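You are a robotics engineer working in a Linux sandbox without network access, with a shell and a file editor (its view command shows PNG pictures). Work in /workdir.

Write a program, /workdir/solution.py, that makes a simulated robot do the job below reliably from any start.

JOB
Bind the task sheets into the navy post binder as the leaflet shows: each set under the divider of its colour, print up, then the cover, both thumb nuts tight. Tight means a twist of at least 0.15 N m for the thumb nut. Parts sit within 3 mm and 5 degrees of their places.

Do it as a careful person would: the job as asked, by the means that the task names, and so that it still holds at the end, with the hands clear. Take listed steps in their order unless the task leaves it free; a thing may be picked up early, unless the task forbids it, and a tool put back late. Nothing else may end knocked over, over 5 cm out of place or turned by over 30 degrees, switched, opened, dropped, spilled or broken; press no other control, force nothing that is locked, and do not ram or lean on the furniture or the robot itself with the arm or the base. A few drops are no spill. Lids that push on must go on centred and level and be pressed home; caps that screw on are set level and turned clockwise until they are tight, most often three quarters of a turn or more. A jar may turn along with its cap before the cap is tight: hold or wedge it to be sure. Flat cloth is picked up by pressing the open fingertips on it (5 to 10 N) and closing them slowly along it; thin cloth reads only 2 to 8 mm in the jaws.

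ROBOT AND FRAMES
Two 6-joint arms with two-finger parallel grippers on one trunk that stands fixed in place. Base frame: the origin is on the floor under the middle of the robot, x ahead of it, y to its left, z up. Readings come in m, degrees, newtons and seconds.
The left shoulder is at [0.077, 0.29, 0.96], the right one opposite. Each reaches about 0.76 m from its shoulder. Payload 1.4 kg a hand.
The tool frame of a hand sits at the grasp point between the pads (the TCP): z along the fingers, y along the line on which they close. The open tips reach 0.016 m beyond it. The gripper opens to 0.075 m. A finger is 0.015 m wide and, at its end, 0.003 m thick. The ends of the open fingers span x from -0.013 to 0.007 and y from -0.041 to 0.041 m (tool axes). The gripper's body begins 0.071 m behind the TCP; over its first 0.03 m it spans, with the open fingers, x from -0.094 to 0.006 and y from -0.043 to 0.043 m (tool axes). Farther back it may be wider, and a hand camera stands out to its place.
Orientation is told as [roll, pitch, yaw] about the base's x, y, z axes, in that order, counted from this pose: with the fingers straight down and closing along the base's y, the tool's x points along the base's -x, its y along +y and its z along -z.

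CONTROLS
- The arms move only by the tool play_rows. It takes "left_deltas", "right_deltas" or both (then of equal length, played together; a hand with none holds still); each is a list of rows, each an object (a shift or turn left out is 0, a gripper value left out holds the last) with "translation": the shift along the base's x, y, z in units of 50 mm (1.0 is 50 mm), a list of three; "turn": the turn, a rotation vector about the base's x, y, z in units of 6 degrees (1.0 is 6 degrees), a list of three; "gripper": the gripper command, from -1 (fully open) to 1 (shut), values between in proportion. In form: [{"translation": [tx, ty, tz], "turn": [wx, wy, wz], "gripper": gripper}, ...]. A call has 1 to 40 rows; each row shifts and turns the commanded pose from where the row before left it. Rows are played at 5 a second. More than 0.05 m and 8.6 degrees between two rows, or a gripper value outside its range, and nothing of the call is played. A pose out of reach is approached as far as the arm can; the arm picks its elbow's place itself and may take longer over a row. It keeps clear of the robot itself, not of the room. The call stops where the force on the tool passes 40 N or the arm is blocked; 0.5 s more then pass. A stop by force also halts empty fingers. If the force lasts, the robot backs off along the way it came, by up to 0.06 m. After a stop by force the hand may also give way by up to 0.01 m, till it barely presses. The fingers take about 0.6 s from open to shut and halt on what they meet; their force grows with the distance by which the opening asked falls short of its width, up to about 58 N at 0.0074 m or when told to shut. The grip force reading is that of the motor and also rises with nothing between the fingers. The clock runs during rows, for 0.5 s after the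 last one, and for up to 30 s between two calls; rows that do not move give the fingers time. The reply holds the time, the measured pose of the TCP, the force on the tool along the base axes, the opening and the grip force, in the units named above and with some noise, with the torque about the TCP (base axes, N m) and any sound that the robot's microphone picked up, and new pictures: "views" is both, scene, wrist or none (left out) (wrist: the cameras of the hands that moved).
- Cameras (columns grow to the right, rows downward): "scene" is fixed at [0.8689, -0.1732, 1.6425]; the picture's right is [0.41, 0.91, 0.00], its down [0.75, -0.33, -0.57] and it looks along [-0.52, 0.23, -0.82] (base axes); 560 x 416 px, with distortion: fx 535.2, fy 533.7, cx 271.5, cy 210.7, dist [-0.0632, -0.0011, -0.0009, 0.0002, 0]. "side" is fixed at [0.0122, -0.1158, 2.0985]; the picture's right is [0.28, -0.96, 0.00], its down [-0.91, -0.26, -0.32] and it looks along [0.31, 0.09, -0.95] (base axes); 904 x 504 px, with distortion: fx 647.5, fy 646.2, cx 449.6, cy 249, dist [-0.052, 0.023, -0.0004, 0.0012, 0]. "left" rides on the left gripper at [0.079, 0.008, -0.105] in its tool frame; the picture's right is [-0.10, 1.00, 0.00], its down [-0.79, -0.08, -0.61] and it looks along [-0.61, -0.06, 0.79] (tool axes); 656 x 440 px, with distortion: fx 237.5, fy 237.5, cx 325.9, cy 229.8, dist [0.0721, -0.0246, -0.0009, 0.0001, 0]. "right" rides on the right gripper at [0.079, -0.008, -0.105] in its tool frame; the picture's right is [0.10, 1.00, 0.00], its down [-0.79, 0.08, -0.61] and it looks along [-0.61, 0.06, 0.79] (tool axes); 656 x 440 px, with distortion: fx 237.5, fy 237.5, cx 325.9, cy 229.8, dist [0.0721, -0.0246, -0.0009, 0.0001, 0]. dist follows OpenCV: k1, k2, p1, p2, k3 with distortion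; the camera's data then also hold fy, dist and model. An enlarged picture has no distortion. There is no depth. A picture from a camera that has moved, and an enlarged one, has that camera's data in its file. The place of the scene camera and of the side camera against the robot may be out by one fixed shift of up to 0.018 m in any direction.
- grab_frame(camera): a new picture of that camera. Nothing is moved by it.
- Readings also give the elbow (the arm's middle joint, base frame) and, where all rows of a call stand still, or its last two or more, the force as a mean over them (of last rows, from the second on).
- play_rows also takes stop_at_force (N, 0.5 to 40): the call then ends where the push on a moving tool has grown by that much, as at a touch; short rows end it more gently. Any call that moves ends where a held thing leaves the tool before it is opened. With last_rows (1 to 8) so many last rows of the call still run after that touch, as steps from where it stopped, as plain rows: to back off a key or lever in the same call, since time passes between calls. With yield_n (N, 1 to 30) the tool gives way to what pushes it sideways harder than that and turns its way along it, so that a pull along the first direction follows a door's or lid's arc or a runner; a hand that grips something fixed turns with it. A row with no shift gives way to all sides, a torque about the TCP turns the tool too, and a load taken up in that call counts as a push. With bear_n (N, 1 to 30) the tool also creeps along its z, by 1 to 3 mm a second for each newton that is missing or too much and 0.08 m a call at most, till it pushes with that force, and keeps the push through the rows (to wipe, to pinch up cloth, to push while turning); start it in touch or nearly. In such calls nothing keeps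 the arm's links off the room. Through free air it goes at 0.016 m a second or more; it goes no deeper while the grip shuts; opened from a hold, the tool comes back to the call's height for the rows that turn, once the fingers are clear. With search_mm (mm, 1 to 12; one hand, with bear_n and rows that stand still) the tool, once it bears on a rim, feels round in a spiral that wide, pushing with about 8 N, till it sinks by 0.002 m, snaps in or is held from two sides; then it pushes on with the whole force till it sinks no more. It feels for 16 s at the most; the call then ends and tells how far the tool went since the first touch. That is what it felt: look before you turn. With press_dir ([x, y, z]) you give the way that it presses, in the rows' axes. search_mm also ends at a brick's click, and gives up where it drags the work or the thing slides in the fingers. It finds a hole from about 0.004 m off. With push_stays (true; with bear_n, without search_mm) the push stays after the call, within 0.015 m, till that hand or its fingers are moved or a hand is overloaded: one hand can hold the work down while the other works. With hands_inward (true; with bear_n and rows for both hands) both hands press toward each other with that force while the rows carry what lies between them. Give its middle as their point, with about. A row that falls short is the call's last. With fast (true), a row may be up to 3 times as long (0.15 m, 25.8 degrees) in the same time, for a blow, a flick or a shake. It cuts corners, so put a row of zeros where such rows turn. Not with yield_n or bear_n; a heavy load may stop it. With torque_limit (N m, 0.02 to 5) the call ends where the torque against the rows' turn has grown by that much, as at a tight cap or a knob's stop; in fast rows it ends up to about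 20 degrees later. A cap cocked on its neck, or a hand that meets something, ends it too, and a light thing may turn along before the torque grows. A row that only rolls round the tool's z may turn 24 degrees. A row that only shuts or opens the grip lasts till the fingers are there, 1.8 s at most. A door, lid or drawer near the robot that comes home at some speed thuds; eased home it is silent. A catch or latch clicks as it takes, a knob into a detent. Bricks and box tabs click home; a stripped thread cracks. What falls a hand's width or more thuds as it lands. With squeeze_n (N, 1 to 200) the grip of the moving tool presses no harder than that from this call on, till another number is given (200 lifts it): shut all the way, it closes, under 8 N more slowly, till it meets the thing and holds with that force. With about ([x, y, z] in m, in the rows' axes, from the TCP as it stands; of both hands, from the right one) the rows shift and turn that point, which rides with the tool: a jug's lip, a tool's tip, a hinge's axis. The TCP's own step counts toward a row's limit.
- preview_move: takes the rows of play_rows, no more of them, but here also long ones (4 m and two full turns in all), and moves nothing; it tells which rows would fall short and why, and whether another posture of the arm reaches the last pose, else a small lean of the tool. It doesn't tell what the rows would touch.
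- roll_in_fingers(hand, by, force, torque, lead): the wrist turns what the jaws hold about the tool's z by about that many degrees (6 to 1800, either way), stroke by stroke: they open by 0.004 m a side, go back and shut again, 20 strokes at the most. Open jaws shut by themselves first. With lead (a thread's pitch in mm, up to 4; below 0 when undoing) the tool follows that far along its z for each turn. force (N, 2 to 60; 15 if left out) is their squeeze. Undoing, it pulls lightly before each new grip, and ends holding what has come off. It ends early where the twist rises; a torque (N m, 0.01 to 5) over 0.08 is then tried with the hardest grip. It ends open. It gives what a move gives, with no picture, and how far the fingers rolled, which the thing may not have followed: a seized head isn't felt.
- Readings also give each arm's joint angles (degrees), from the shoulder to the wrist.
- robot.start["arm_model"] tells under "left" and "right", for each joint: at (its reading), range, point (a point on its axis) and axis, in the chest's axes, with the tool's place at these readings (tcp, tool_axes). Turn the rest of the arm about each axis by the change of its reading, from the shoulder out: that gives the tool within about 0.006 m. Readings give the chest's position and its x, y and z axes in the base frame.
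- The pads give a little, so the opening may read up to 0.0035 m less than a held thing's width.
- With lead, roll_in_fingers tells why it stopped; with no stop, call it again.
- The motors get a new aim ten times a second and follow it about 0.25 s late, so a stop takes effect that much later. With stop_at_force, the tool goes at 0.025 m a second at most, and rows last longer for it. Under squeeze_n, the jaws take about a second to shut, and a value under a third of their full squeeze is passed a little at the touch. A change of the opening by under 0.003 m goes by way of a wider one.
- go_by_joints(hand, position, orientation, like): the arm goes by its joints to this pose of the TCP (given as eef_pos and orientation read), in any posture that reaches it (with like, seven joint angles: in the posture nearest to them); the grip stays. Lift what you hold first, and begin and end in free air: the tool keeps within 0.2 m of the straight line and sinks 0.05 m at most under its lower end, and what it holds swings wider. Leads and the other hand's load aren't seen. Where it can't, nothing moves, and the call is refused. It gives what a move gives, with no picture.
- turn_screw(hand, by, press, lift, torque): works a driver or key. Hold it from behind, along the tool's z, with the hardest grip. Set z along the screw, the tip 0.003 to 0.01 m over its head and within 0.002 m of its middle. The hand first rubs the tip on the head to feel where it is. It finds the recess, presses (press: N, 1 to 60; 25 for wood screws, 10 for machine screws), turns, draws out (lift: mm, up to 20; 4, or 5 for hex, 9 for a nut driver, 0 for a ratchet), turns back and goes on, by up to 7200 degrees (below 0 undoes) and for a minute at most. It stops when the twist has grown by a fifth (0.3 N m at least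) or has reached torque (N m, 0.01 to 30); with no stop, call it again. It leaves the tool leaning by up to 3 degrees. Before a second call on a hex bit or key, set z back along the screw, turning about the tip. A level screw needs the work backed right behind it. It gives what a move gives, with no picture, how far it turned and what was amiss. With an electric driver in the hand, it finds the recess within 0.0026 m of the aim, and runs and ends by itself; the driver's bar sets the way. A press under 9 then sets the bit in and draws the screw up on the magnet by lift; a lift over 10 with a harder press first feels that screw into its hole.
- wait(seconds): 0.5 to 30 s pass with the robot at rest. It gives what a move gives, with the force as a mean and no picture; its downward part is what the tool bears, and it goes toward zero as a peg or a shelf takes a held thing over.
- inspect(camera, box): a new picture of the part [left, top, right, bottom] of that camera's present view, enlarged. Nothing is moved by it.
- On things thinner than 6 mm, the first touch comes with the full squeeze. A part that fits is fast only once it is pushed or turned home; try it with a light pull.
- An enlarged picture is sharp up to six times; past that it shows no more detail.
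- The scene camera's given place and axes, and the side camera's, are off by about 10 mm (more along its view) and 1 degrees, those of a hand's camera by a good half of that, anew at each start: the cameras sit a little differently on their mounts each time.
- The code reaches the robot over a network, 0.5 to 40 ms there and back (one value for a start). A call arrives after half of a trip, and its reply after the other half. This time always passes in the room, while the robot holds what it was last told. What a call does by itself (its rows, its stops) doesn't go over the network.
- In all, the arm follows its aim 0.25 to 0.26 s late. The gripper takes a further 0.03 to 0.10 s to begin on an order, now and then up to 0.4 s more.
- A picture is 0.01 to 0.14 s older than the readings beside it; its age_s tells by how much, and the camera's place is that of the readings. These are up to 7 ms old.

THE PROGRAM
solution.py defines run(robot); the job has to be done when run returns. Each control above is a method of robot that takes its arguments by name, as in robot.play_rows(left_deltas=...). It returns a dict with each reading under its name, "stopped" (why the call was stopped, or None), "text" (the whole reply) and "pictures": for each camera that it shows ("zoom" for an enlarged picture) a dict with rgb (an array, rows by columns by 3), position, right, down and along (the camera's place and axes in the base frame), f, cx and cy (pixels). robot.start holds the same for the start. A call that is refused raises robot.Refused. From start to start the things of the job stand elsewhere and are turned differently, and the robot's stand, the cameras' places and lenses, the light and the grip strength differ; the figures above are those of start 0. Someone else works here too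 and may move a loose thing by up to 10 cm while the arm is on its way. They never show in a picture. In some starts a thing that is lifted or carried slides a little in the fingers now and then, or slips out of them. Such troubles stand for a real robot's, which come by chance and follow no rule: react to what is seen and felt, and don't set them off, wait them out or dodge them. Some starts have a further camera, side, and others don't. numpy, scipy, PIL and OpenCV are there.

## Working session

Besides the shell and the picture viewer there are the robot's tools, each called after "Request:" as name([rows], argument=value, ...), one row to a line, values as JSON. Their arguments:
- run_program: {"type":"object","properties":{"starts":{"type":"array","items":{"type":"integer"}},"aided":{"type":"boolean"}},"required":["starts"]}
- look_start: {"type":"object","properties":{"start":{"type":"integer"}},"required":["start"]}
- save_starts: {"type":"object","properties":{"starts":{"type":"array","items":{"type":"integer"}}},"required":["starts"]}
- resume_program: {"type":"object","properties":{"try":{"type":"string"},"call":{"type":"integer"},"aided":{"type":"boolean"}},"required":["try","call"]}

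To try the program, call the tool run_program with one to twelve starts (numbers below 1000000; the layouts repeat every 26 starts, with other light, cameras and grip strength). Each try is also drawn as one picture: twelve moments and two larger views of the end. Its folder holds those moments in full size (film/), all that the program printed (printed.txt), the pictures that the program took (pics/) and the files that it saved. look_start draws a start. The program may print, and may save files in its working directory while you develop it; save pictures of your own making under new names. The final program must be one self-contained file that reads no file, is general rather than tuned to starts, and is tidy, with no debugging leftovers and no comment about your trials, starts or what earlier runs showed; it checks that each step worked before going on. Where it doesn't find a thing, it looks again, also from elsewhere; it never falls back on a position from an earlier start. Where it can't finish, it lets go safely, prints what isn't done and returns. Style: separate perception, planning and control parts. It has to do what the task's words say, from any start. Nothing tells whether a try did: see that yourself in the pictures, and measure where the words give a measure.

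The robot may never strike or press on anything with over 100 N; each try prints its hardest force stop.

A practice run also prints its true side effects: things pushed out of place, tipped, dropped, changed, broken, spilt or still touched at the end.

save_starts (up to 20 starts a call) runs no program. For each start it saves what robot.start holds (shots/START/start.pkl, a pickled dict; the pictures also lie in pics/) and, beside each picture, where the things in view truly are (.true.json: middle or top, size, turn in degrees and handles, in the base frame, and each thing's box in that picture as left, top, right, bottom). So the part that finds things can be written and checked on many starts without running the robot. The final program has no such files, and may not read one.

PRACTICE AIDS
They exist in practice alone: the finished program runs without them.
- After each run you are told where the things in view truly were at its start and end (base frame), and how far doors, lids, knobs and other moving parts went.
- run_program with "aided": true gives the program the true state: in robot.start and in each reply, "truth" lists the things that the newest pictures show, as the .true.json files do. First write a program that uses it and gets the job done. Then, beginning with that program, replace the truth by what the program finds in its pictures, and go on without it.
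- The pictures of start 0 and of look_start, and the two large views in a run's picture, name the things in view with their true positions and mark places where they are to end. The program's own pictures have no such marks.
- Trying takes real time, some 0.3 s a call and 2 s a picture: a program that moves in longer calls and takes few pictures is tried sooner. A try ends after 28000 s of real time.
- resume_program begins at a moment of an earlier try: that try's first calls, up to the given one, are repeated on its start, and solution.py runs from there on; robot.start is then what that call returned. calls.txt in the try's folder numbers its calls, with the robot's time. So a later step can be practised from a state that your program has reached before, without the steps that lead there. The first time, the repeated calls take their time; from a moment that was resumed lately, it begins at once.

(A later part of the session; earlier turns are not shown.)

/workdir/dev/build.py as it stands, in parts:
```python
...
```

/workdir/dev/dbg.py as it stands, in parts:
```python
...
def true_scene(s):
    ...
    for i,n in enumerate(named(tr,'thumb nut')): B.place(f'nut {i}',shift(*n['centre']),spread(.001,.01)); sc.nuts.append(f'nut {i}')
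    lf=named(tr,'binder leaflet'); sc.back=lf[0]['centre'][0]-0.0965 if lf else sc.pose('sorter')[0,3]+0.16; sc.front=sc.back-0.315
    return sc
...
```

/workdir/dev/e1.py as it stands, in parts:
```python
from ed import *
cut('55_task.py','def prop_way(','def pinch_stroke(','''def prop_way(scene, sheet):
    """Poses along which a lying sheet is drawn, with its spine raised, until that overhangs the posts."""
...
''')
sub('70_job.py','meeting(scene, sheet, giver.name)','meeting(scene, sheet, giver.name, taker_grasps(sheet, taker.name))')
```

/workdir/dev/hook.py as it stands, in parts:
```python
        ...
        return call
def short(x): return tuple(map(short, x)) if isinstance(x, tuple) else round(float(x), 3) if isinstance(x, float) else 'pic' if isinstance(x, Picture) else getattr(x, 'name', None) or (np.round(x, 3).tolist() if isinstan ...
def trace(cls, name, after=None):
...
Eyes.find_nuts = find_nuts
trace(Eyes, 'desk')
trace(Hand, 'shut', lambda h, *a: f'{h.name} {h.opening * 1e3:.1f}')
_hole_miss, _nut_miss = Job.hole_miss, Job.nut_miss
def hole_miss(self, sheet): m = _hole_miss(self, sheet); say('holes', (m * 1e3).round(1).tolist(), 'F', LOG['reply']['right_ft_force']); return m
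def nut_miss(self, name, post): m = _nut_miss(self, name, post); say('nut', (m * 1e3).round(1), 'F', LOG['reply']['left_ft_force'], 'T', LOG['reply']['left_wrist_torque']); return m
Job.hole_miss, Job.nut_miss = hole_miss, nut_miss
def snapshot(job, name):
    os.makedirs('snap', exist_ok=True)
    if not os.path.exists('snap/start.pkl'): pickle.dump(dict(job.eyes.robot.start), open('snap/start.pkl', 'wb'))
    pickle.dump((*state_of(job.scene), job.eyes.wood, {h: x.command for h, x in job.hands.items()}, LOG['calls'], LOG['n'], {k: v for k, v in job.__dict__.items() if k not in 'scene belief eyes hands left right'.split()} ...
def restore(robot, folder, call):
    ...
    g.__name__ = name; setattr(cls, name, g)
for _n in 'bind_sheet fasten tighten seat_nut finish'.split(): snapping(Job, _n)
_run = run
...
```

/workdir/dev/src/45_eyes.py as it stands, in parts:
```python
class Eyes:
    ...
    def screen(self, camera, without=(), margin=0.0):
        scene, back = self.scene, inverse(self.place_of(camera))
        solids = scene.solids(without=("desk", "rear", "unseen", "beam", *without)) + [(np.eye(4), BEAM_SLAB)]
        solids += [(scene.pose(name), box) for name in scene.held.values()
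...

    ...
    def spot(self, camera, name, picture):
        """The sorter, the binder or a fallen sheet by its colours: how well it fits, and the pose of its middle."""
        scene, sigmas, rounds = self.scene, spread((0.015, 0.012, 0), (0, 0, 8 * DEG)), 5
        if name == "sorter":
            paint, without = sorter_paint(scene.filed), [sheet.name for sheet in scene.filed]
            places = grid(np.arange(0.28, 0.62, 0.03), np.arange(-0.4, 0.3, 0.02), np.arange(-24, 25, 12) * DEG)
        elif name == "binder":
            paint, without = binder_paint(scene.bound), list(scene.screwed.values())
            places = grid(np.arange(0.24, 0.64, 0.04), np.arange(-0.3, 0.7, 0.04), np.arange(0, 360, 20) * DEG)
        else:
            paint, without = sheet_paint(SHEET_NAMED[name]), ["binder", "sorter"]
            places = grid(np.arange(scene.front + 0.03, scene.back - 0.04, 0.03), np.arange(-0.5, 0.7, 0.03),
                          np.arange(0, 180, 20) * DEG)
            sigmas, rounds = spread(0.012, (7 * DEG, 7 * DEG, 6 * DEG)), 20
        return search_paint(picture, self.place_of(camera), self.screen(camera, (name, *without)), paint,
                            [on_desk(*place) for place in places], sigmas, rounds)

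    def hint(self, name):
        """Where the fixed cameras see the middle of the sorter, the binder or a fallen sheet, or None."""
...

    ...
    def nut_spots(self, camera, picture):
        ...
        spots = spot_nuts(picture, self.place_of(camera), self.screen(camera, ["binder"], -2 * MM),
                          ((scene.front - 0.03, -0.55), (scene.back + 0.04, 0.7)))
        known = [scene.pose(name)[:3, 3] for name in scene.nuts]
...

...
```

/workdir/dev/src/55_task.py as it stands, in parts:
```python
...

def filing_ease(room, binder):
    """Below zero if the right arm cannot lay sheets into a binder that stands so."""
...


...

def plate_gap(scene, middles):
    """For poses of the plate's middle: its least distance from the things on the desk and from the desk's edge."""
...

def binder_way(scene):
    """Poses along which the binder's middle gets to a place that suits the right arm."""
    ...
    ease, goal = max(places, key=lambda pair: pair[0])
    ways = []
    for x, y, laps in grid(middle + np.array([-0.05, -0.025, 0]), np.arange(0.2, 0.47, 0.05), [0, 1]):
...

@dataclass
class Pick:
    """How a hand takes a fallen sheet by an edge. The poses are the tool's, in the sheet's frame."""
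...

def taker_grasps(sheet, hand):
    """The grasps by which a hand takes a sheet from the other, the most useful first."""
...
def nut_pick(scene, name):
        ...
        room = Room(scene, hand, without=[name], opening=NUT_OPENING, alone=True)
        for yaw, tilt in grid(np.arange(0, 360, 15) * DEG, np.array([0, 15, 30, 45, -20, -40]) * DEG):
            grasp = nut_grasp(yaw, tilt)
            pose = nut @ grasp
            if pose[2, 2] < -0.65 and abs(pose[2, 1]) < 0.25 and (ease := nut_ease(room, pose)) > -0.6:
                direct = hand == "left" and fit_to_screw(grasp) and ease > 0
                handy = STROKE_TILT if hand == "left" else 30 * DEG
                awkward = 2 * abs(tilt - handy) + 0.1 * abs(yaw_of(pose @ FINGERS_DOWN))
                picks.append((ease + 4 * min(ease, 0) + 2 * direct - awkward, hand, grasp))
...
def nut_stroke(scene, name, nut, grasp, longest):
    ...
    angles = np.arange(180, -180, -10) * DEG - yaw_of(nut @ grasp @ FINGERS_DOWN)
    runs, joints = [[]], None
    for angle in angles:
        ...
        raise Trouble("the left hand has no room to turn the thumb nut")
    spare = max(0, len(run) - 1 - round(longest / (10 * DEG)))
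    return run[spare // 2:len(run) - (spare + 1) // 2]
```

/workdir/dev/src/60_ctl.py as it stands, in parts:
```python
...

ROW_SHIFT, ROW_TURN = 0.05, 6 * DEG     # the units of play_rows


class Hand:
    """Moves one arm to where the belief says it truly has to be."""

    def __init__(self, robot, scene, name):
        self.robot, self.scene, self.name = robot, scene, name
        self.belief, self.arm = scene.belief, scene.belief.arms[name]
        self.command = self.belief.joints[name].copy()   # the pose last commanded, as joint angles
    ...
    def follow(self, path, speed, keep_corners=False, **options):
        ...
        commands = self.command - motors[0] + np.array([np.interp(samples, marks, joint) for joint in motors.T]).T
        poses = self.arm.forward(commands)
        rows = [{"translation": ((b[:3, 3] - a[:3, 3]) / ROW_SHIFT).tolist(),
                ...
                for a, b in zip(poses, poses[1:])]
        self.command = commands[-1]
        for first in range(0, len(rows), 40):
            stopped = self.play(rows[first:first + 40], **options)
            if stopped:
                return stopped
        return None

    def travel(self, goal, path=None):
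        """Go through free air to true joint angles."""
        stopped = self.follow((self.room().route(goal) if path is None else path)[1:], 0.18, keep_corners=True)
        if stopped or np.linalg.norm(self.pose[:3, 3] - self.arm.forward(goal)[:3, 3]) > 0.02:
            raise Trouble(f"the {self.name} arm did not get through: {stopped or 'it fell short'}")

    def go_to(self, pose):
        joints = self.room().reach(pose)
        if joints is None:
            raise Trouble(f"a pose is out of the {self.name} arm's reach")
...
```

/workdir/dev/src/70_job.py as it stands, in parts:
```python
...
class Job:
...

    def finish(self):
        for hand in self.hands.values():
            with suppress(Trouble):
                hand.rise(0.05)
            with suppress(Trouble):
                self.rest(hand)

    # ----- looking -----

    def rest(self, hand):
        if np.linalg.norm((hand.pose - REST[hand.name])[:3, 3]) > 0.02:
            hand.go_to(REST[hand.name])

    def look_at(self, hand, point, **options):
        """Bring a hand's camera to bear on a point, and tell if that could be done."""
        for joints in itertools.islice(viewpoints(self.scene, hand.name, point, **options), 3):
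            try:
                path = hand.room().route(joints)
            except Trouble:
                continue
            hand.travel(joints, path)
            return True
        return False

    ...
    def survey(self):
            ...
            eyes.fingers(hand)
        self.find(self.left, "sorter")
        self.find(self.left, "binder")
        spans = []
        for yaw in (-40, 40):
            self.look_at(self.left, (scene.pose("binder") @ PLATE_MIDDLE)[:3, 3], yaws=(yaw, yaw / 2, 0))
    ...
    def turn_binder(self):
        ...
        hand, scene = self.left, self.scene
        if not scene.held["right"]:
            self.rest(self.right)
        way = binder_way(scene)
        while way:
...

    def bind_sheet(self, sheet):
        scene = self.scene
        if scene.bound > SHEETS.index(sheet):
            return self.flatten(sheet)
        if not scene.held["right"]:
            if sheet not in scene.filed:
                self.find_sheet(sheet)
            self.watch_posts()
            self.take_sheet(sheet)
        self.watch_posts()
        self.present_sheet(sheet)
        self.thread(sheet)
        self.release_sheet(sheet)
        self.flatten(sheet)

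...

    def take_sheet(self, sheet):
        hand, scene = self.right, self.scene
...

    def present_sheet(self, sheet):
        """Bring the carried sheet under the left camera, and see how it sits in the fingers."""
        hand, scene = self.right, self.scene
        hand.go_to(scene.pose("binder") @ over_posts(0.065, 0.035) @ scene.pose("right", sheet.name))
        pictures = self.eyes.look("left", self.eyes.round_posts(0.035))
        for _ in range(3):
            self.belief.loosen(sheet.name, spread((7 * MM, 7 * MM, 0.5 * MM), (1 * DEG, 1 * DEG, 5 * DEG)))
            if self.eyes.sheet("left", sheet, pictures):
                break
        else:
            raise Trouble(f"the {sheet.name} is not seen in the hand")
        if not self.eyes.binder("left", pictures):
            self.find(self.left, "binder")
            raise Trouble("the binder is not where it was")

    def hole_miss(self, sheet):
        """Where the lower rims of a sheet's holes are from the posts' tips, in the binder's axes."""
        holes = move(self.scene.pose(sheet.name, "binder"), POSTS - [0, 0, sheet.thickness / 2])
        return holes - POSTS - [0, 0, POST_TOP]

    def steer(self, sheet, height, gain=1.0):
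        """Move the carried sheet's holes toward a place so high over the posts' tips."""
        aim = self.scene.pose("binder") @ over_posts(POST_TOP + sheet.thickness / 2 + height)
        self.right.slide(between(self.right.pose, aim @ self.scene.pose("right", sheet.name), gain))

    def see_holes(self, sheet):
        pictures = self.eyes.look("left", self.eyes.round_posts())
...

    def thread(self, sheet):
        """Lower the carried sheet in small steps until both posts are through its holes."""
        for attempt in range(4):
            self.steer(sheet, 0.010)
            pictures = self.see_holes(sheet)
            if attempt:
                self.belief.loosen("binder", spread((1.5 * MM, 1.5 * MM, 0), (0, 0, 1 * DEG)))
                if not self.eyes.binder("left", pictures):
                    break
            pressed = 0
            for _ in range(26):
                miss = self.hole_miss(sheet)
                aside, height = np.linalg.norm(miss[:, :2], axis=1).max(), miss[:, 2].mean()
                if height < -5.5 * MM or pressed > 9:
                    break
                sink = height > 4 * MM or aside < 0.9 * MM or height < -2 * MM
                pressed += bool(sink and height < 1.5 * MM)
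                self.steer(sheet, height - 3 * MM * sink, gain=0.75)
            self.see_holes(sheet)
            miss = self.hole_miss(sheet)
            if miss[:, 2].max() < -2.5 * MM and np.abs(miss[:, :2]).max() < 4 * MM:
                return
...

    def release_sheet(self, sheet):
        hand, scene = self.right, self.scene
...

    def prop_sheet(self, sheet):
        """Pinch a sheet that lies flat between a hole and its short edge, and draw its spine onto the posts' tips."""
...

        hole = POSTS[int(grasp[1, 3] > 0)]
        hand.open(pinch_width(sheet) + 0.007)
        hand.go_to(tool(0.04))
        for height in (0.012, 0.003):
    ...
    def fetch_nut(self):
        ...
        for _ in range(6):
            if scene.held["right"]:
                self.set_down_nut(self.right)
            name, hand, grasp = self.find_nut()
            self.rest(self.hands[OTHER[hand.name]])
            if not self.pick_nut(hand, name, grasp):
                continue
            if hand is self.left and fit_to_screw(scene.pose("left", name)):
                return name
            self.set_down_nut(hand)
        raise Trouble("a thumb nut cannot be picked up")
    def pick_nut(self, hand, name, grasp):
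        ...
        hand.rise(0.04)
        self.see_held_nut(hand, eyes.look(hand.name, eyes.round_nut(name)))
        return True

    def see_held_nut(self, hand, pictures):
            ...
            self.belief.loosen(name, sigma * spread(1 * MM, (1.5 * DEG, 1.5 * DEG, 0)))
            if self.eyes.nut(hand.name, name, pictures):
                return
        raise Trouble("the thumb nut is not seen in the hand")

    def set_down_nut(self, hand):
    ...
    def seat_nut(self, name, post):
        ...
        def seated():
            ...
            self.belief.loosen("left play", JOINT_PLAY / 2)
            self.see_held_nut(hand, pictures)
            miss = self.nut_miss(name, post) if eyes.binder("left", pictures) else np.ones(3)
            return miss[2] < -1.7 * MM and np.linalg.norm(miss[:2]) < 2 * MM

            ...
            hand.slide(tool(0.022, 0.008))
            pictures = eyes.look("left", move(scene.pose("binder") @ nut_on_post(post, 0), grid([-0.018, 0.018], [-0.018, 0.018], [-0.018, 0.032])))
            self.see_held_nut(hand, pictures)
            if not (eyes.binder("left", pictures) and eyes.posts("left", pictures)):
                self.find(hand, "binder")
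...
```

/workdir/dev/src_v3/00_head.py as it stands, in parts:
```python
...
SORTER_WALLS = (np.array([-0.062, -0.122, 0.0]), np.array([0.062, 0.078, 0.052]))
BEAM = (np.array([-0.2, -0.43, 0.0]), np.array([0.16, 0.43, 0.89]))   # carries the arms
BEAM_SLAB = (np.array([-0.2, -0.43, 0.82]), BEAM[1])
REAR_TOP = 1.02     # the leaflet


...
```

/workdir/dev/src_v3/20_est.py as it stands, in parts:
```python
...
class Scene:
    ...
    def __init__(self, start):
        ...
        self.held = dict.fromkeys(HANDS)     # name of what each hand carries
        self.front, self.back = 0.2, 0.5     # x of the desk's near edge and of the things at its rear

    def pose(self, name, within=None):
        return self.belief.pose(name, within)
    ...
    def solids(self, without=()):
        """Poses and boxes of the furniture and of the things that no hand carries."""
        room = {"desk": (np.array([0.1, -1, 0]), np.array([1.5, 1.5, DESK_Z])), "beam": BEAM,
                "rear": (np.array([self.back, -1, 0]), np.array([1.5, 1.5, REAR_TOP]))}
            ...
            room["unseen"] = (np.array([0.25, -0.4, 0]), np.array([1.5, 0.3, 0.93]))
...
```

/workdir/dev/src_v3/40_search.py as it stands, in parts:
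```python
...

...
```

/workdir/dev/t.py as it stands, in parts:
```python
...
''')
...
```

```bash
cd /workdir/dev; export OMP_NUM_THREADS=1 OPENBLAS_NUM_THREADS=1; cat > t5.py <<'E'
from dbg import *
for s in range(26):
    sc=true_scene(s); tr=truth_of(s); so=sc.pose('sorter'); out=[]; seen=set()
    for t in tr:
        if any(k in t['name'] for k in ('sheet set','divider','thumb nut','binder cover','post binder','sorter','labelled')) or t['name'] in seen: continue
        seen.add(t['name']); c=t.get('centre'); 
        if c is None or c[0]>0.85 or c[0]<0.2 or c[2]<0.74: continue
        if c[2]>0.78: out.append(f"{t['name'][:10]} {c[0]-sc.back:.2f} {c[1]-so[1,3]:.2f} {c[2]:.2f}")
    print(s,f'so {so[0,3]-sc.back:.2f}', '; '.join(out))
E
python3 t5.py
```

```text
0 so -0.16 binder lea 0.10 0.26 0.88; glue stick 0.01 -0.04 0.83
1 so -0.14 binder lea 0.10 0.27 0.88; glue stick 0.03 -0.04 0.83; glue stick 0.03 -0.04 0.79
2 so -0.16 binder lea 0.10 0.27 0.88; glue stick 0.01 -0.04 0.83; glue stick 0.01 -0.04 0.79
3 so -0.16 binder lea 0.10 0.26 0.88
4 so -0.16 
5 so -0.17 binder lea 0.10 0.29 0.88
6 so -0.16 glue stick -0.01 -0.09 0.83; glue stick -0.01 -0.09 0.79
7 so -0.16 binder lea 0.10 0.26 0.88
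8 so -0.16 
9 so -0.18 binder lea 0.10 0.25 0.88
10 so -0.15 binder lea 0.10 0.27 0.88
11 so -0.13 binder lea 0.10 0.28 0.88
12 so -0.16 binder lea 0.10 0.27 0.88
13 so -0.14 binder lea 0.10 0.24 0.88; glue stick 0.01 -0.06 0.83
14 so -0.16 binder lea 0.10 0.28 0.88
15 so -0.16 
16 so -0.16 binder lea 0.10 0.26 0.88
17 so -0.15 binder lea 0.10 0.26 0.88
18 so -0.15 binder lea 0.10 0.26 0.88
19 so -0.15 binder lea 0.10 0.26 0.88
20 so -0.16 binder lea 0.10 0.28 0.88; glue stick 0.02 -0.02 0.83
21 so -0.16 
22 so -0.13 glue stick 0.02 -0.06 0.83; glue stick 0.02 -0.06 0.79; binder lea 0.10 0.24 0.88
23 so -0.18 binder lea 0.10 0.27 0.88; glue stick 0.01 -0.02 0.83
24 so -0.14 binder lea 0.10 0.25 0.88; glue stick 0.01 -0.05 0.83
25 so -0.15 binder lea 0.10 0.23 0.88; glue stick 0.01 -0.07 0.83
```

```bash
cd /workdir/dev; export OMP_NUM_THREADS=1 OPENBLAS_NUM_THREADS=1; cp -r src src_v4; cat > e2.py <<'E'
from ed import *
sub('00_head.py','''BEAM = (np.array([-0.2, -0.43, 0.0]), np.array([0.16, 0.43, 0.89]))   # carries the arms
BEAM_SLAB = (np.array([-0.2, -0.43, 0.82]), BEAM[1])
REAR_TOP = 1.02     # the leaflet
''','''BEAM = (np.array([-0.2, -0.43, 0.82]), np.array([0.16, 0.43, 0.89]))     # carries the arms
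TRUNK = (np.array([-0.2, -0.436, 0.0]), BEAM[1] + 0.006)                 # the arms keep out of this
LEAFLET_LEAN, LEAFLET_TOP, CLUTTER_TOP = 20 * DEG, 1.02, 0.86            # what stands at the desk's rear
''')
sub('20_est.py','''        self.front, self.back = 0.2, 0.5     # x of the desk's near edge and of the things at its rear
''','''        self.front, self.back = 0.2, 0.5     # x of the desk's near edge and of the things at its rear
        self.clutter = 1.5                   # y up to which small things stand at the rear
''')
cut('20_est.py','        room = {"desk":','        names = ["sorter", "binder"]','''        room = [("desk", np.eye(4), [[0.1, -1, 0], [1.5, 1.5, DESK_Z]]), ("room", np.eye(4), TRUNK),
                ("room", shift(self.back, 0, DESK_Z) @ turn(0, LEAFLET_LEAN, 0), [[0, -1, 0], [0.1, 1.5, 0.2]]),
                ("room", np.eye(4), [[self.back + 0.05, -1, 0], [1.5, 1.5, LEAFLET_TOP]]),
                ("room", np.eye(4), [[self.back, -1, 0], [1.5, self.clutter, CLUTTER_TOP]])]
        if not self.knows("sorter"):
            room.append(("room", np.eye(4), [[0.25, -0.4, 0], [1.5, 0.3, 0.93]]))
''')
sub('20_est.py','[(np.eye(4), box) for name, box in room.items() if name not in without]','[(pose, np.array(box, float)) for name, pose, box in room if name not in without]')
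sub('45_eyes.py','("desk", "rear", "unseen", "beam", *without)) + [(np.eye(4), BEAM_SLAB)]','("desk", "room", *without)) + [(np.eye(4), BEAM)]')
sub('45_eyes.py','(scene.back + 0.04, 0.7)','(scene.back + 0.015, 0.7)')
sub('70_job.py','''        self.find(self.left, "sorter")
        self.find(self.left, "binder")
        spans''','''        self.find(self.left, "sorter")
        scene.clutter = scene.pose("sorter")[1, 3] + 0.04
        self.find(self.left, "binder")
        spans''')
sub('55_task.py','np.array([0, 15, 30, 45, -20, -40]) * DEG):','np.array([0, 15, 30, 45, 60, 75, -20, -40, -60]) * DEG):')
sub('55_task.py','abs(pose[2, 1]) < 0.25 and','abs(pose[2, 1]) < 0.4 and')
sub('55_task.py','awkward = 2 * abs(tilt - handy) + 0.1','awkward = 2 * abs(tilt - handy) + 2 * abs(pose[2, 1]) + 0.1')
cut('55_task.py','    runs, joints = [[]], None','    spare = max(','''    for clearance in (0.012, 0.003):
        runs, joints = [[]], None
        for angle in angles:
            joints = room.reach(nut @ turn(0, 0, angle) @ grasp, joints, clearance)
            if joints is None:
                runs.append([])
            else:
                runs[-1].append(angle)
        run = max(runs, key=len)
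        if len(run) > 10:
            break
    if len(run) < 5:
        raise Trouble("the left hand has no room to turn the thumb nut")
''')
E
python3 e2.py; python3 build.py; sed -i 's/sc.front=sc.back-0.315/sc.front=sc.back-0.315; sc.clutter=sc.pose("sorter")[1,3]+0.04/' dbg.py; cat > t6.py <<'E'
from bench import *
import time
run=runs('020_start116')[0]; job=job_at(run,snaps(run,'fasten')[-1]); sc=job.scene; sc.clutter=sc.pose('sorter')[1,3]+.04
d=load_m('020_start116',156); print(sc.nuts,sc.back,sc.front,fmt(sc.pose('sorter')))
for n in sc.loose_nuts():
    t=time.time(); p=nut_pick(sc,n); print(n,fmt(sc.pose(n)),p and (p[0],fmt(sc.pose(n)@p[1]@FINGERS_DOWN),fmt(p[1]@FINGERS_DOWN)),time.time()-t)
run=runs('020_start115')[0]; job=job_at(run,snaps(run,'seat_nut')[0]); sc=job.scene; sc.clutter=sc.pose('sorter')[1,3]+.04; n=sc.held['left']
for post in (0,1): print(np.array(nut_stroke(sc,n,sc.pose('binder')@nut_on_post(post,0),sc.pose('left',n),200*DEG))[[0,-1]]/DEG)
for s in range(26):
    sc=true_scene(s); way=binder_way(sc); b=way[-1]@inverse(PLATE_MIDDLE); so=sc.pose('sorter')
    picks=[nut_pick(sc,n) for n in sc.nuts]
    print(s,fmt(way[-1])[[0,1,5]],round(filing_ease(filing_room(sc),b),2),[p and p[0] for p in picks])
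E
python3 t6.py
```

```text
['thumb nut 1', 'thumb nut 2'] 0.6350000000000005 0.3200000000000002 [470.07 -53.89 749.91  -0.24   0.25  -3.16]
thumb nut 2 [585.98  82.54 754.82 -27.14  32.47   4.08] ('left', array([583.24,  82.04, 768.14,   0.69, -18.98,  36.77]), array([ -9.38,  -5.41,   8.25,  15.69, -58.57,  27.18])) 0.26615166664123535
[206.01   6.01]
[206.01   6.01]
0 [406. 420. -90.] 0.83 ['left', 'right']
1 [412. 420. -90.] 0.8 ['left', 'right']
2 [398. 420. -90.] 0.88 ['left', 'right']
3 [406. 420. -90.] 0.83 ['left', 'left']
4 [ 437.5  380.  -105. ] 1.05 ['left', 'left']
5 [ 436.  380. -105.] 1.05 ['left', 'right']
6 [ 439.5  380.  -105. ] 1.04 ['right', 'right']
7 [396. 420. -90.] 0.89 ['left', 'left']
8 [ 452.5  380.  -105. ] 0.98 ['left', 'right']
9 [ 426.  380. -105.] 0.68 ['left', 'left']
10 [ 424.  380. -105.] 0.5 ['left', 'left']
11 [434. 380. -90.] 1.05 ['right', 'left']
12 [ 446.  380. -105.] 1.01 ['left', 'left']
13 [ 426.  380. -105.] -0.13 ['left', 'left']
14 [415. 380. -90.] 1.14 ['left', 'left']
15 [ 452.5  380.  -105. ] 0.99 ['right', 'left']
16 [ 436.  380. -105.] 1.04 ['left', 'left']
17 [421. 420. -90.] 0.72 ['left', 'left']
18 [467. 340. -90.] 1.16 ['left', 'right']
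19 [ 440.  380. -105.] 1.04 ['left', 'right']
20 [ 459.  380. -105.] 0.5 ['left', 'left']
21 [452.5 340.  -75. ] 1.0 ['right', 'left']
22 [413. 380. -90.] 1.14 ['right', 'left']
23 [386. 420. -90.] 0.74 ['left', 'left']
24 [406. 380. -90.] 1.17 ['left', 'right']
25 [376. 460. -90.] -0.45 ['left', 'left']
```

```bash
cd /workdir/dev; export OMP_NUM_THREADS=1 OPENBLAS_NUM_THREADS=1; cat > t7.py <<'E'
from bench import *
import time
for s in (13,25,10,20):
    sc=true_scene(s); room=filing_room(sc); print(s,'front',round(sc.front,3),'back',round(sc.back,3),'sorter',fmt(sc.pose('sorter'))[[0,1,5]])
    out=[]
    for x,y,yaw in grid((sc.front+sc.back)/2+np.arange(-.04,.051,.01),np.arange(.26,.5,.02),np.arange(-125,-59,5)*DEG):
        p=on_desk(x,y,yaw); e=filing_ease(room,p@inverse(PLATE_MIDDLE))
        if e>-0.5: out.append((min(e,(plate_gap(sc,[p])[0]-.01)/.02),e,plate_gap(sc,[p])[0]*1e3,x*1e3,y*1e3,yaw/DEG))
    for o in sorted(out)[::-1][:5]: print(np.array(o))
    o=sorted(out)[-1]; b=on_desk(o[3]/1e3,o[4]/1e3,o[5]*DEG)@inverse(PLATE_MIDDLE)
    for sheet, height, back in ((SHEETS[0], 0.028, 0), (SHEETS[-1], 0.028, 0.05), (SHEETS[0], 0.07, 0.04)):
        j=room.arm.solve(b@over_posts(height,back)@filing_grasp(sheet)); c,r=arm_balls(room.arm,j,.01)
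        g=np.array([box_distance(c,*so)-r for so in room.solids]); i=np.unravel_index(g.argmin(),g.shape); print('   ',j/DEG,round(room.slack(j)/DEG),i,g.min()*1e3)
E
python3 t7.py; grep -h "desk" -A1 /workdir/runs/020_start117/log.txt | head -6
```

```text
13 front 0.269 back 0.584 sorter [442.  15.   1.]
[  -0.04   -0.04   47.5   396.    400.   -100.  ]
[ -0.06  -0.06  57.5  406.   440.   -90.  ]
[  -0.06   -0.06   44.44  416.    380.   -100.  ]
[  -0.07   -0.07   39.28  416.    400.   -105.  ]
[  -0.07   -0.07   25.12  426.    400.   -110.  ]
    [ 66.58  80.7   66.77 -50.24 106.69  88.07] 26 (np.int64(17), np.int64(18)) 11.491493747348386
    [ 64.73  70.79  92.01 -65.64 104.85  87.83] 18 (np.int64(17), np.int64(21)) 7.100513686869463
    [ 65.52  66.77  87.19 -56.78 105.63  87.93] 26 (np.int64(0), np.int64(72)) 11.877891284453817
25 front 0.218 back 0.533 sorter [382. -24.   4.]
[  0.13   0.13  30.55 386.   440.   -95.  ]
[  -0.02   -0.02   14.51  396.    440.   -100.  ]
[  -0.02   -0.02   14.51  396.    420.   -100.  ]
[ -0.08  -0.08  57.52 366.   440.   -90.  ]
[ -0.11  -0.11  20.58 396.   440.   -95.  ]
    [ 67.01  88.28  49.1  -40.3  102.16  87.48] 26 (np.int64(0), np.int64(72)) 16.982717669087897
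    [ 64.7   75.05  80.33 -58.35  99.87  87.19] 26 (np.int64(0), np.int64(72)) 11.242197664818814
    [ 65.68  71.98  74.62 -49.55 100.83  87.31] 27 (np.int64(0), np.int64(72)) 13.496840583116725
10 front 0.306 back 0.621 sorter [473.  -2.   1.]
[   0.86    0.86   47.5   434.    400.   -105.  ]
[   0.84    0.84   49.28  444.    400.   -105.  ]
[   0.78    0.78   39.28  454.    400.   -105.  ]
[  0.75   0.75  37.5  424.   420.   -95.  ]
[   0.7    0.7   37.5  424.   420.  -100. ]
    [ 65.13  84.84  56.95 -44.41 110.21  88.54] 25 (np.int64(0), np.int64(0)) 30.160090711968937
    [ 63.81  72.97  85.85 -61.5  108.9   88.36] 22 (np.int64(4), np.int64(18)) 29.475548715264274
    [ 64.37  69.57  80.3  -52.53 109.45  88.43] 26 (np.int64(0), np.int64(72)) 39.750525563631896
20 front 0.301 back 0.616 sorter [455. -16.  -3.]
[   0.9    0.9   47.5  429.   400.  -100. ]
[   0.88    0.88   37.5   419.    400.   -100.  ]
[   0.88    0.88   54.44  439.    400.   -100.  ]
[   0.85    0.85   49.28  439.    400.   -105.  ]
[   0.82    0.82   44.44  449.    400.   -100.  ]
    [ 63.45  83.68  59.69 -46.25 103.59  87.66] 26 (np.int64(0), np.int64(0)) 31.249801408030834
    [ 61.24  72.62  86.89 -62.45 101.4   87.38] 21 (np.int64(4), np.int64(18)) 30.511699991412677
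    [ 62.17  68.99  81.77 -53.67 102.32  87.5 ] 27 (np.int64(0), np.int64(72)) 44.877686112524785
  11    8.1   > desk left pic
  11    8.1    = (0.275, 0.605) 
--
  16   15.8   > desk left pic
  16   15.8    = (0.28, 0.605) 
```

```bash
cd /workdir/dev; export OMP_NUM_THREADS=1 OPENBLAS_NUM_THREADS=1; cat > e3.py <<'E'
from ed import *
cut('55_task.py','def filing_ease(','def plate_gap(','''def filing_ease(room, binder, grasp=filing_grasp(SHEETS[0])):
    """Below zero if the right arm has little room to lay a sheet that it holds so into a binder that stands so."""
    ease, joints = np.inf, None
    for height, back in ((0.028, 0), (0.028, 0.05), (0.07, 0.04)):
        joints = room.arm.solve(binder @ over_posts(height, back) @ grasp, joints)
        if joints is None:
            return -1.0
        ease = min(ease, room.slack(joints) / (10 * DEG), (room.clearance(joints) - 0.008) / 0.025)
    return ease


def filing_room(scene):
    return Room(scene, "right", without=("desk", "binder"), opening=0.01, empty=True, alone=True)


def binder_suits(scene):
    room, binder = filing_room(scene), scene.pose("binder")
    ease = filing_ease(room, binder)
    if ease < -0.3 or plate_gap(scene, [binder @ PLATE_MIDDLE])[0] < 0:
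        return False
    return ease > 0.1 or ease > filing_ease(room, binder_place(scene) @ inverse(PLATE_MIDDLE)) - 0.3


def grasp_suits(scene, sheet):
    """Whether the sheet in the right hand is held well enough to be laid into the binder."""
    room, binder, grasp = filing_room(scene), scene.pose("binder"), scene.pose("right", sheet.name)
    bite = -box_distance(move(grasp, [0, 0, TIP_Z]), np.eye(4), (sheet.body[0] - [0, 0, 1], sheet.body[1] + [0, 0, 1]))
    return bite > 0.007 and filing_ease(room, binder, grasp) > min(0.0, filing_ease(room, binder)) - 0.15


''')
cut('55_task.py','def binder_way(','    ways = []','''def binder_place(scene):
    """The best place on the desk for the middle of the binder."""
    room, middle, now = filing_room(scene), (scene.front + scene.back) / 2, yaw_of(scene.pose("binder"))

    def merit(place):
        (x, y, yaw), pose = place, on_desk(*place)
        ease = min(filing_ease(room, pose @ inverse(PLATE_MIDDLE)), (plate_gap(scene, [pose])[0] - 0.01) / 0.02, 1)
        return ease - 0.1 * abs(wrap(yaw - now)) - abs(x - middle) - 0.5 * abs(y - 0.38)

    best = max(grid(middle + np.array([-0.04, -0.02, 0, 0.02]), np.arange(0.26, 0.47, 0.04),
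                    np.arange(-120, -59, 15) * DEG), key=merit)
    return on_desk(*max(best + grid([-0.01, 0, 0.01], [-0.02, 0, 0.02], [-5 * DEG, 0, 5 * DEG]), key=merit))


def binder_way(scene):
    """Poses along which the binder's middle gets to a place that suits the right arm."""
    start, goal, middle = scene.pose("binder") @ PLATE_MIDDLE, binder_place(scene), (scene.front + scene.back) / 2
''')
sub('55_task.py','''def taker_grasps(''','''def waiting_pose(scene):
    """Joint angles at which the right hand keeps its sheet clear of the binder."""
    room, name = Room(scene, "right", alone=True), scene.held["right"]
    held = inverse(SHEET_NAMED[name].middle) @ scene.pose("right", name)
    for z, y, x, yaw in grid([1.02, 1.1], [-0.05, 0.03, 0.1], [0.38, 0.44], np.array([-70, -90, -110]) * DEG):
        if (joints := room.reach(shift(x, y, z) @ turn(0, 0, yaw) @ held, clearance=TRANSIT_CLEARANCE)) is not None:
            return joints
    raise Trouble("the right hand has no place to wait")


def laying_pose(scene, hand):
    """A tool pose at which a carried sheet slopes down to the free desk, with its far edge about to touch."""
    sheet = SHEET_NAMED[scene.held[hand]]
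    room, held = Room(scene, hand, without=["desk"], alone=True), scene.pose(hand, sheet.name)
    far, out = (sheet.spine, 1) if hand == "right" else (sheet.fore, -1)
    ys = scene.pose("sorter")[1, 3] + np.array([0.27, 0.32, 0.23, 0.4, 0.5])
    for slope, y, yaw, roll in grid(np.array([14, 25]) * DEG, ys, np.array([-90, -110, -70]) * DEG, [0, np.pi]):
        lies = on_desk((scene.front + scene.back) / 2, y, yaw) @ inverse(sheet.middle)
        pose = lies @ shift(far, 0, 0.006) @ turn(0, -out * slope, 0) @ shift(-far, 0, 0) @ turn(roll, 0, 0) @ held
        if all(room.reach(shift(0, 0, height) @ pose, clearance=0.003) is not None for height in (0, 0.04)):
            return pose
    raise Trouble(f"there is no place to lay the {sheet.name} down")


def taker_grasps(''')

sub('60_ctl.py','''            if stopped:
                return stopped
        return None
''','''            if stopped:
                return stopped
        return self.unwind()

    def unwind(self):
        """If the arm has been held up far short of its command, take the command back to it, and say so."""
        reached, command = self.arm.forward(np.array([self.belief.joints[self.name], self.command]))
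        if np.linalg.norm((reached - command)[:3, 3]) < LONGEST_LEAD:
            return None
        self.play(to_rows([between(command, reached, share) for share in np.linspace(0, 1, 9)]))
        self.rebase()
        return "held up"
''')
cut('60_ctl.py','        poses = self.arm.forward(commands)','        self.command = commands[-1]','        rows = to_rows(self.arm.forward(commands))\n')
sub('60_ctl.py','''# the units of play_rows
''','''# the units of play_rows
LONGEST_LEAD = 0.03                     # of the command over an arm that is free to follow


def to_rows(poses):
    return [{"translation": ((b[:3, 3] - a[:3, 3]) / ROW_SHIFT).tolist(),
             "turn": (Rotation.from_matrix(b[:3, :3] @ a[:3, :3].T).as_rotvec() / ROW_TURN).tolist()}
            for a, b in zip(poses, poses[1:])]
''')

sub('70_job.py','''        if not scene.held["right"]:
            self.rest(self.right)
        way =''','''        if scene.held["right"]:
            self.right.travel(waiting_pose(scene))
        else:
            self.rest(self.right)
        way =''')
cut('70_job.py','    def bind_sheet(','    def take_sheet(','''    def bind_sheet(self, sheet):
        scene, index = self.scene, SHEETS.index(sheet)
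        if scene.bound == index and sheet not in scene.filed and sheet.name not in scene.held.values():
            self.recover_sheet(sheet)
        if sheet in scene.filed:
            self.watch_posts()
            self.take_sheet(sheet)
        if scene.bound == index:
            self.present_sheet(sheet)
            self.thread(sheet)
            self.release_sheet(sheet)
        self.flatten(sheet)

''')
cut('70_job.py','    def present_sheet(','    def hole_miss(','''    def present_sheet(self, sheet):
        """Bring the carried sheet under the left camera and see how it sits; if it sits badly, take it anew."""
        hand, scene = self.right, self.scene
        for _ in range(4):
            if scene.held["left"]:
                self.hand_over(sheet, self.left)
            self.watch_posts()
            if grasp_suits(scene, sheet):
                hand.go_to(scene.pose("binder") @ over_posts(0.065, 0.035) @ scene.pose("right", sheet.name))
                pictures = self.see_sheet(sheet, 7 * MM, back=0.035)
                if not self.eyes.binder("left", pictures):
                    hand.travel(waiting_pose(scene))
                    self.find(self.left, "binder")
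                    continue
            if grasp_suits(scene, sheet):
                return
            self.hand_over(sheet, hand)
        raise Trouble(f"the {sheet.name} does not get over the posts")

    def see_sheet(self, sheet, slide=0.7 * MM, back=0.0):
        pictures = self.eyes.look("left", self.eyes.round_posts(back))
        if not self.eyes.carried_sheet("left", sheet, pictures, slide):
            raise Trouble(f"the {sheet.name} is not seen in the hand")
        return pictures

''')
cut('70_job.py','    def see_holes(','    def release_sheet(','''    def thread(self, sheet):
        """Lower the carried sheet in small steps until both posts are through its holes."""
        self.steer(sheet, 0.010)
        self.see_sheet(sheet)
        pressed = 0
        for _ in range(26):
            miss = self.hole_miss(sheet)
            aside, height = np.linalg.norm(miss[:, :2], axis=1).max(), miss[:, 2].mean()
            if height < -5.5 * MM or pressed > 9:
                break
            sink = height > 4 * MM or aside < 0.9 * MM or height < -2 * MM
            pressed += bool(sink and height < 1.5 * MM)
            self.steer(sheet, height - 3 * MM * sink, gain=0.75)
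        self.see_sheet(sheet)
        miss = self.hole_miss(sheet)
        if miss[:, 2].max() > -2.5 * MM or np.abs(miss[:, :2]).max() > 4 * MM:
            self.right.rise(0.012 + 0.003 * pressed)
            self.belief.loosen("binder", spread((3 * MM, 3 * MM, 0), (0, 0, 2 * DEG)))
            raise Trouble(f"the {sheet.name} does not go onto the posts")

''')
sub('70_job.py','''    def prop_sheet(self, sheet):''','''    def recover_sheet(self, sheet):
        """Find a sheet that has fallen. Unless it is back in its slot or on the posts, get it into a hand."""
        scene = self.scene
        for _ in range(5):
            self.find_sheet(sheet)
            if sheet in scene.filed:
                return
            if is_threaded(scene, sheet):
                scene.fallen, scene.bound = [], scene.bound + 1
                return
            if pick := edge_pick(scene, sheet):
                return self.lift_sheet(sheet, pick)
            self.prop_sheet(sheet)
        raise Trouble(f"the {sheet.name} cannot be picked up")

    def find_sheet(self, sheet):
        """Look for a sheet where it was last, where the fixed cameras see it, then along the desk."""
        scene, eyes = self.scene, self.eyes
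        last = (scene.pose(sheet.name) @ sheet.middle)[:3, 3]
        for hand in self.hands.values():
            hand.open(max(hand.opening, SHEET_OPENING))
        scene.fallen = []
        self.rest(self.right)
        if abs(move(inverse(scene.pose("sorter")), last)[1] - sheet.slot) < 0.03 and self.in_slot(sheet):
            return
        self.rest(self.left)
        for yaw, y in ((0, None), (-30, None), (30, None), (0, 0.35), (-30, 0.1), (0, -0.25)):
            point = eyes.hint(sheet.name) if y is None else np.array([(scene.front + scene.back) / 2, y, DESK_Z])
            point = np.r_[last[:2], DESK_Z] if point is None else point
            hand = self.left if point[1] > scene.pose("sorter")[1, 3] - 0.05 else self.right
            self.rest(self.hands[OTHER[hand.name]])
            if self.look_at(hand, point, distance=0.32, yaws=(yaw, yaw - 25, yaw + 25, yaw - 50, yaw + 50)):
                if eyes.find_fallen(hand.name, sheet):
                    return
        if not self.in_slot(sheet):
            raise Trouble(f"the {sheet.name} is not to be found")

    def in_slot(self, sheet):
        """See whether a sheet has dropped back into its slot."""
        scene, last = self.scene, self.scene.pose(sheet.name)
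        self.belief.place(sheet.name, sheet.in_sorter, IN_SLOT + spread((2 * MM, 0.02, 2 * MM), 2 * DEG), "sorter")
        scene.filed.append(sheet)
        self.look_at(self.right, move(scene.pose(sheet.name), [0.1, 0, 0]))
        if self.eyes.sheet("right", sheet, self.eyes.look("right"), share=0.7):
            return True
        scene.filed.remove(sheet)
        self.belief.place(sheet.name, last, spread(0.05, 30 * DEG))
        self.rest(self.right)
        return False

    def prop_sheet(self, sheet):''')
sub('70_job.py','''        hole = POSTS[int(grasp[1, 3] > 0)]
''','''        hole = POSTS[int(grasp[1, 3] > 0)]
        self.rest(self.right)
''')
sub('55_task.py','''@dataclass
class Pick:''','''def is_threaded(scene, sheet):
    """Whether a sheet has come down print up with both holes over the posts."""
    pose = scene.pose(sheet.name, "binder")
    holes = move(pose, POSTS) - POSTS
    return pose[2, 2] > 0.9 and np.abs(holes[:, :2]).max() < 3 * MM and holes[:, 2].max() < POST_TOP - 2 * MM


@dataclass
class Pick:''')
cut('70_job.py','    def finish(self):','    # ----- looking','''    def finish(self):
        for hand in self.hands.values():
            for step in (self.let_go, lambda hand: hand.rise(0.05), self.rest):
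                with suppress(Trouble, self.eyes.robot.Refused):
                    step(hand)

    def let_go(self, hand):
        """Put what a hand carries down on the desk."""
        name = self.scene.held[hand.name]
        if name in self.scene.nuts:
            self.set_down_nut(hand)
        elif name:
            pose = laying_pose(self.scene, hand.name)
            hand.go_to(shift(0, 0, 0.04) @ pose)
            hand.slide(pose, speed=0.04)
            hand.open(SHEET_OPENING)
            self.belief.hang(name, None, spread(0.02, 10 * DEG))
            hand.slide(shift(*-0.05 * unit(pose[:3, 2] * [1, 1, 0])) @ pose, speed=0.04)

''')
sub('70_job.py','''        self.see_held_nut(hand, eyes.look(hand.name, eyes.round_nut(name)))
        return True
''','''        return True
''')
sub('70_job.py','''            if hand is self.left and fit_to_screw(scene.pose("left", name)):
                return name
''','''            seen = self.see_held_nut(hand, self.eyes.look(hand.name, self.eyes.round_nut(name)))
            if seen and hand is self.left and fit_to_screw(scene.pose("left", name)):
                return name
''')
sub('70_job.py','''            if self.eyes.nut(hand.name, name, pictures):
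                return
        raise Trouble("the thumb nut is not seen in the hand")
''','''            if self.eyes.nut(hand.name, name, pictures):
                return True
        return False
''')
sub('70_job.py','''            self.see_held_nut(hand, pictures)
            miss = self.nut_miss(name, post) if eyes.binder("left", pictures) else np.ones(3)
''','''            seen = self.see_held_nut(hand, pictures) and eyes.binder("left", pictures)
            miss = self.nut_miss(name, post) if seen else np.ones(3)
''')
sub('70_job.py','''            pictures = eyes.look("left", move(scene.pose("binder") @ nut_on_post(post, 0), grid([-0.018, 0.018], [-0.018, 0.018], [-0.018, 0.032])))
            self.see_held_nut(hand, pictures)
''','''            around = grid([-0.018, 0.018], [-0.018, 0.018], [-0.018, 0.032])
            pictures = eyes.look("left", move(scene.pose("binder") @ nut_on_post(post, 0), around))
            if not (self.see_held_nut(hand, pictures) and fit_to_screw(scene.pose("left", name))):
                self.set_down_nut(hand)
                raise Trouble("the thumb nut does not sit well in the hand")
''')
cut('45_eyes.py','        scene, sigmas, rounds = self.scene','    def hint(','''        scene, sigmas, rounds = self.scene, spread((0.015, 0.012, 0), (0, 0, 8 * DEG)), 5
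        if name == "sorter":
            paint, without = sorter_paint(scene.filed), [sheet.name for sheet in scene.filed]
            poses = desk_poses(np.arange(0.28, 0.62, 0.03), np.arange(-0.4, 0.3, 0.02), np.arange(-24, 25, 12))
        elif name == "binder":
            paint, without = binder_paint(scene.bound), list(scene.screwed.values())
            poses = desk_poses(np.arange(0.24, 0.64, 0.04), np.arange(-0.3, 0.7, 0.04), np.arange(0, 360, 20))
        else:
            paint, without = sheet_paint(SHEET_NAMED[name]), ["binder", "sorter"]
            poses = desk_poses(np.arange(scene.front + 0.03, scene.back - 0.04, 0.03), np.arange(-0.5, 0.7, 0.03),
                               np.arange(0, 180, 20)) + [scene.pose("sorter") @ pose for pose in poses_at_sorter()]
            sigmas, rounds = spread(0.012, (7 * DEG, 7 * DEG, 6 * DEG)), 20
        return search_paint(picture, self.place_of(camera), self.screen(camera, (name, *without)), paint,
                            poses, sigmas, rounds)

''')
sub('40_search.py','''def print_share(''','''def desk_poses(xs, ys, yaws):
    return [on_desk(x, y, yaw * DEG) for x, y, yaw in grid(xs, ys, yaws)]


def poses_at_sorter():
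    """In the sorter's frame, poses of the middle of a sheet that leans on it, stands in it or lies on top."""
    xs, ys, poses = np.arange(-0.09, 0.07, 0.03), np.arange(-0.2, 0.21, 0.025), []
    for x, y, slope, (yaw, half) in itertools.product(xs, ys, np.arange(30, 151, 20) * DEG, ((0, 0.105), (90, 0.074))):
        poses.append(shift(x, y, 0.004 + half * np.sin(slope)) @ turn(slope, 0, 0) @ turn(0, 0, yaw * DEG))
    return poses + [shift(x, y, 0.165) @ turn(0, 0, yaw) for x, y, yaw in grid(xs, ys, np.arange(0, 180, 30) * DEG)]


def print_share(''')
E
python3 e3.py; python3 build.py; sed -i 's/see_holes/see_sheet/' hook.py; python3 t6.py | cut -c1-90 | awk 'NR<5 || /^(13|25|10|20|0|9) /'
```

```text
['thumb nut 1', 'thumb nut 2'] 0.6350000000000005 0.3200000000000002 [470.07 -53.89 749.91
thumb nut 2 [585.98  82.54 754.82 -27.14  32.47   4.08] ('left', array([583.24,  82.04, 76
[206.01   6.01]
[206.01   6.01]
0 [416. 380. -95.] 1.15 ['left', 'right']
9 [ 416.  360. -100.] 0.87 ['left', 'left']
10 [ 424.  400. -100.] 0.96 ['left', 'left']
13 [ 446.  420. -100.] 0.0 ['left', 'left']
20 [ 459.  380. -105.] 0.9 ['left', 'left']
25 [ 396.  400. -100.] 0.09 ['left', 'left']
```

```bash
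cd /workdir/dev; export OMP_NUM_THREADS=1 OPENBLAS_NUM_THREADS=1; python3 - <<'E'
s=open('hook.py').read()
s=s.replace("def short(x): return tuple","def short(x): return (x.hand, fmt(x.grasp).tolist(), round(x.opening, 3)) if isinstance(x, Pick) else tuple")
s=s.replace("for _n in 'bind_sheet fasten tighten seat_nut finish'.split()","for _n in 'bind_sheet fasten tighten seat_nut finish find_sheet prop_sheet lift_sheet hand_over'.split()")
s=s.replace("trace(Eyes, 'desk')","""trace(Eyes, 'desk')
def true_now(name): t = LOG['truth'].get(name, [{}])[-1]; return [t.get(k) for k in ('centre', 'yaw', 'tilt')]
trace(Eyes, 'find_fallen', lambda e, h, s: f"{fmt(e.scene.pose(s.name) @ s.middle)} true {true_now(s.name)}")
_spot = Eyes.spot
def spot(self, camera, name, picture):
    r = _spot(self, camera, name, picture); say('spot', camera, name, round(r[0], 2), fmt(r[1]))
    if name in SHEET_NAMED:
        os.makedirs('m', exist_ok=True); pickle.dump(dict(camera=camera, name=name, pic=pack([picture])[0], wood=picture.wood, state=pickle.dumps(state_of(self.scene)), true=true_now(name), got=r), open(f"m/spot{LOG['calls']}.pkl", 'wb'))
    return r
Eyes.spot = spot""")
open('hook.py','w').write(s)
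E
cat > t_drop.py <<'E'

# forced drops: for each sheet, once, in the exit (0), the transit (1) or the threading (2+)
DROP = dict(plan={}, phase=None, rng=None, share=1.0)
_play, _take = Hand.play, Job.take_sheet
def play(self, rows, **options):
    name = self.scene.held[self.name]
    if self.name == 'right' and name in DROP['plan'] and 'translation' in rows[0]:
        phase, part = DROP['plan'][name]
        if phase > 0: DROP['plan'][name] = (phase - 1, part)
        else:
            del DROP['plan'][name]; k = min(len(rows) - 1, int(part * len(rows)))
            rows = [dict(r) for r in rows[:k + 3]]; rows[k]['gripper'] = 0.2
            _play(self, rows, **options); self.rebase(); self.scene.held[self.name] = None; self.belief.hang(name, None, spread(0.05, 30 * DEG))
            say('DROPPED at row', k, fmt(self.scene.pose(name) @ SHEET_NAMED[name].middle)); raise Slipped(f"the {name} was dropped on purpose")
    return _play(self, rows, **options)
Hand.play = play
def do(self):
    rng = np.random.default_rng(int(abs(self.eyes.robot.start['left_eef_pos'][0]) * 1e4) + SEED)
    for s in SHEETS: DROP['plan'][s.name] = (int(rng.choice(PHASES)), rng.uniform(0.05, 0.9))
    say(DROP['plan'])
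    self.persist(self.survey)
    for sheet in SHEETS: self.persist(self.bind_sheet, sheet, tries=4)
Job.do = do
SEED, PHASES, LIMIT = 0, [1, 1, 1, 1, 1, 1, 2, 4, 7], 2200
E
python3 build.py hook.py t_drop.py
```

```text
(no output)
```

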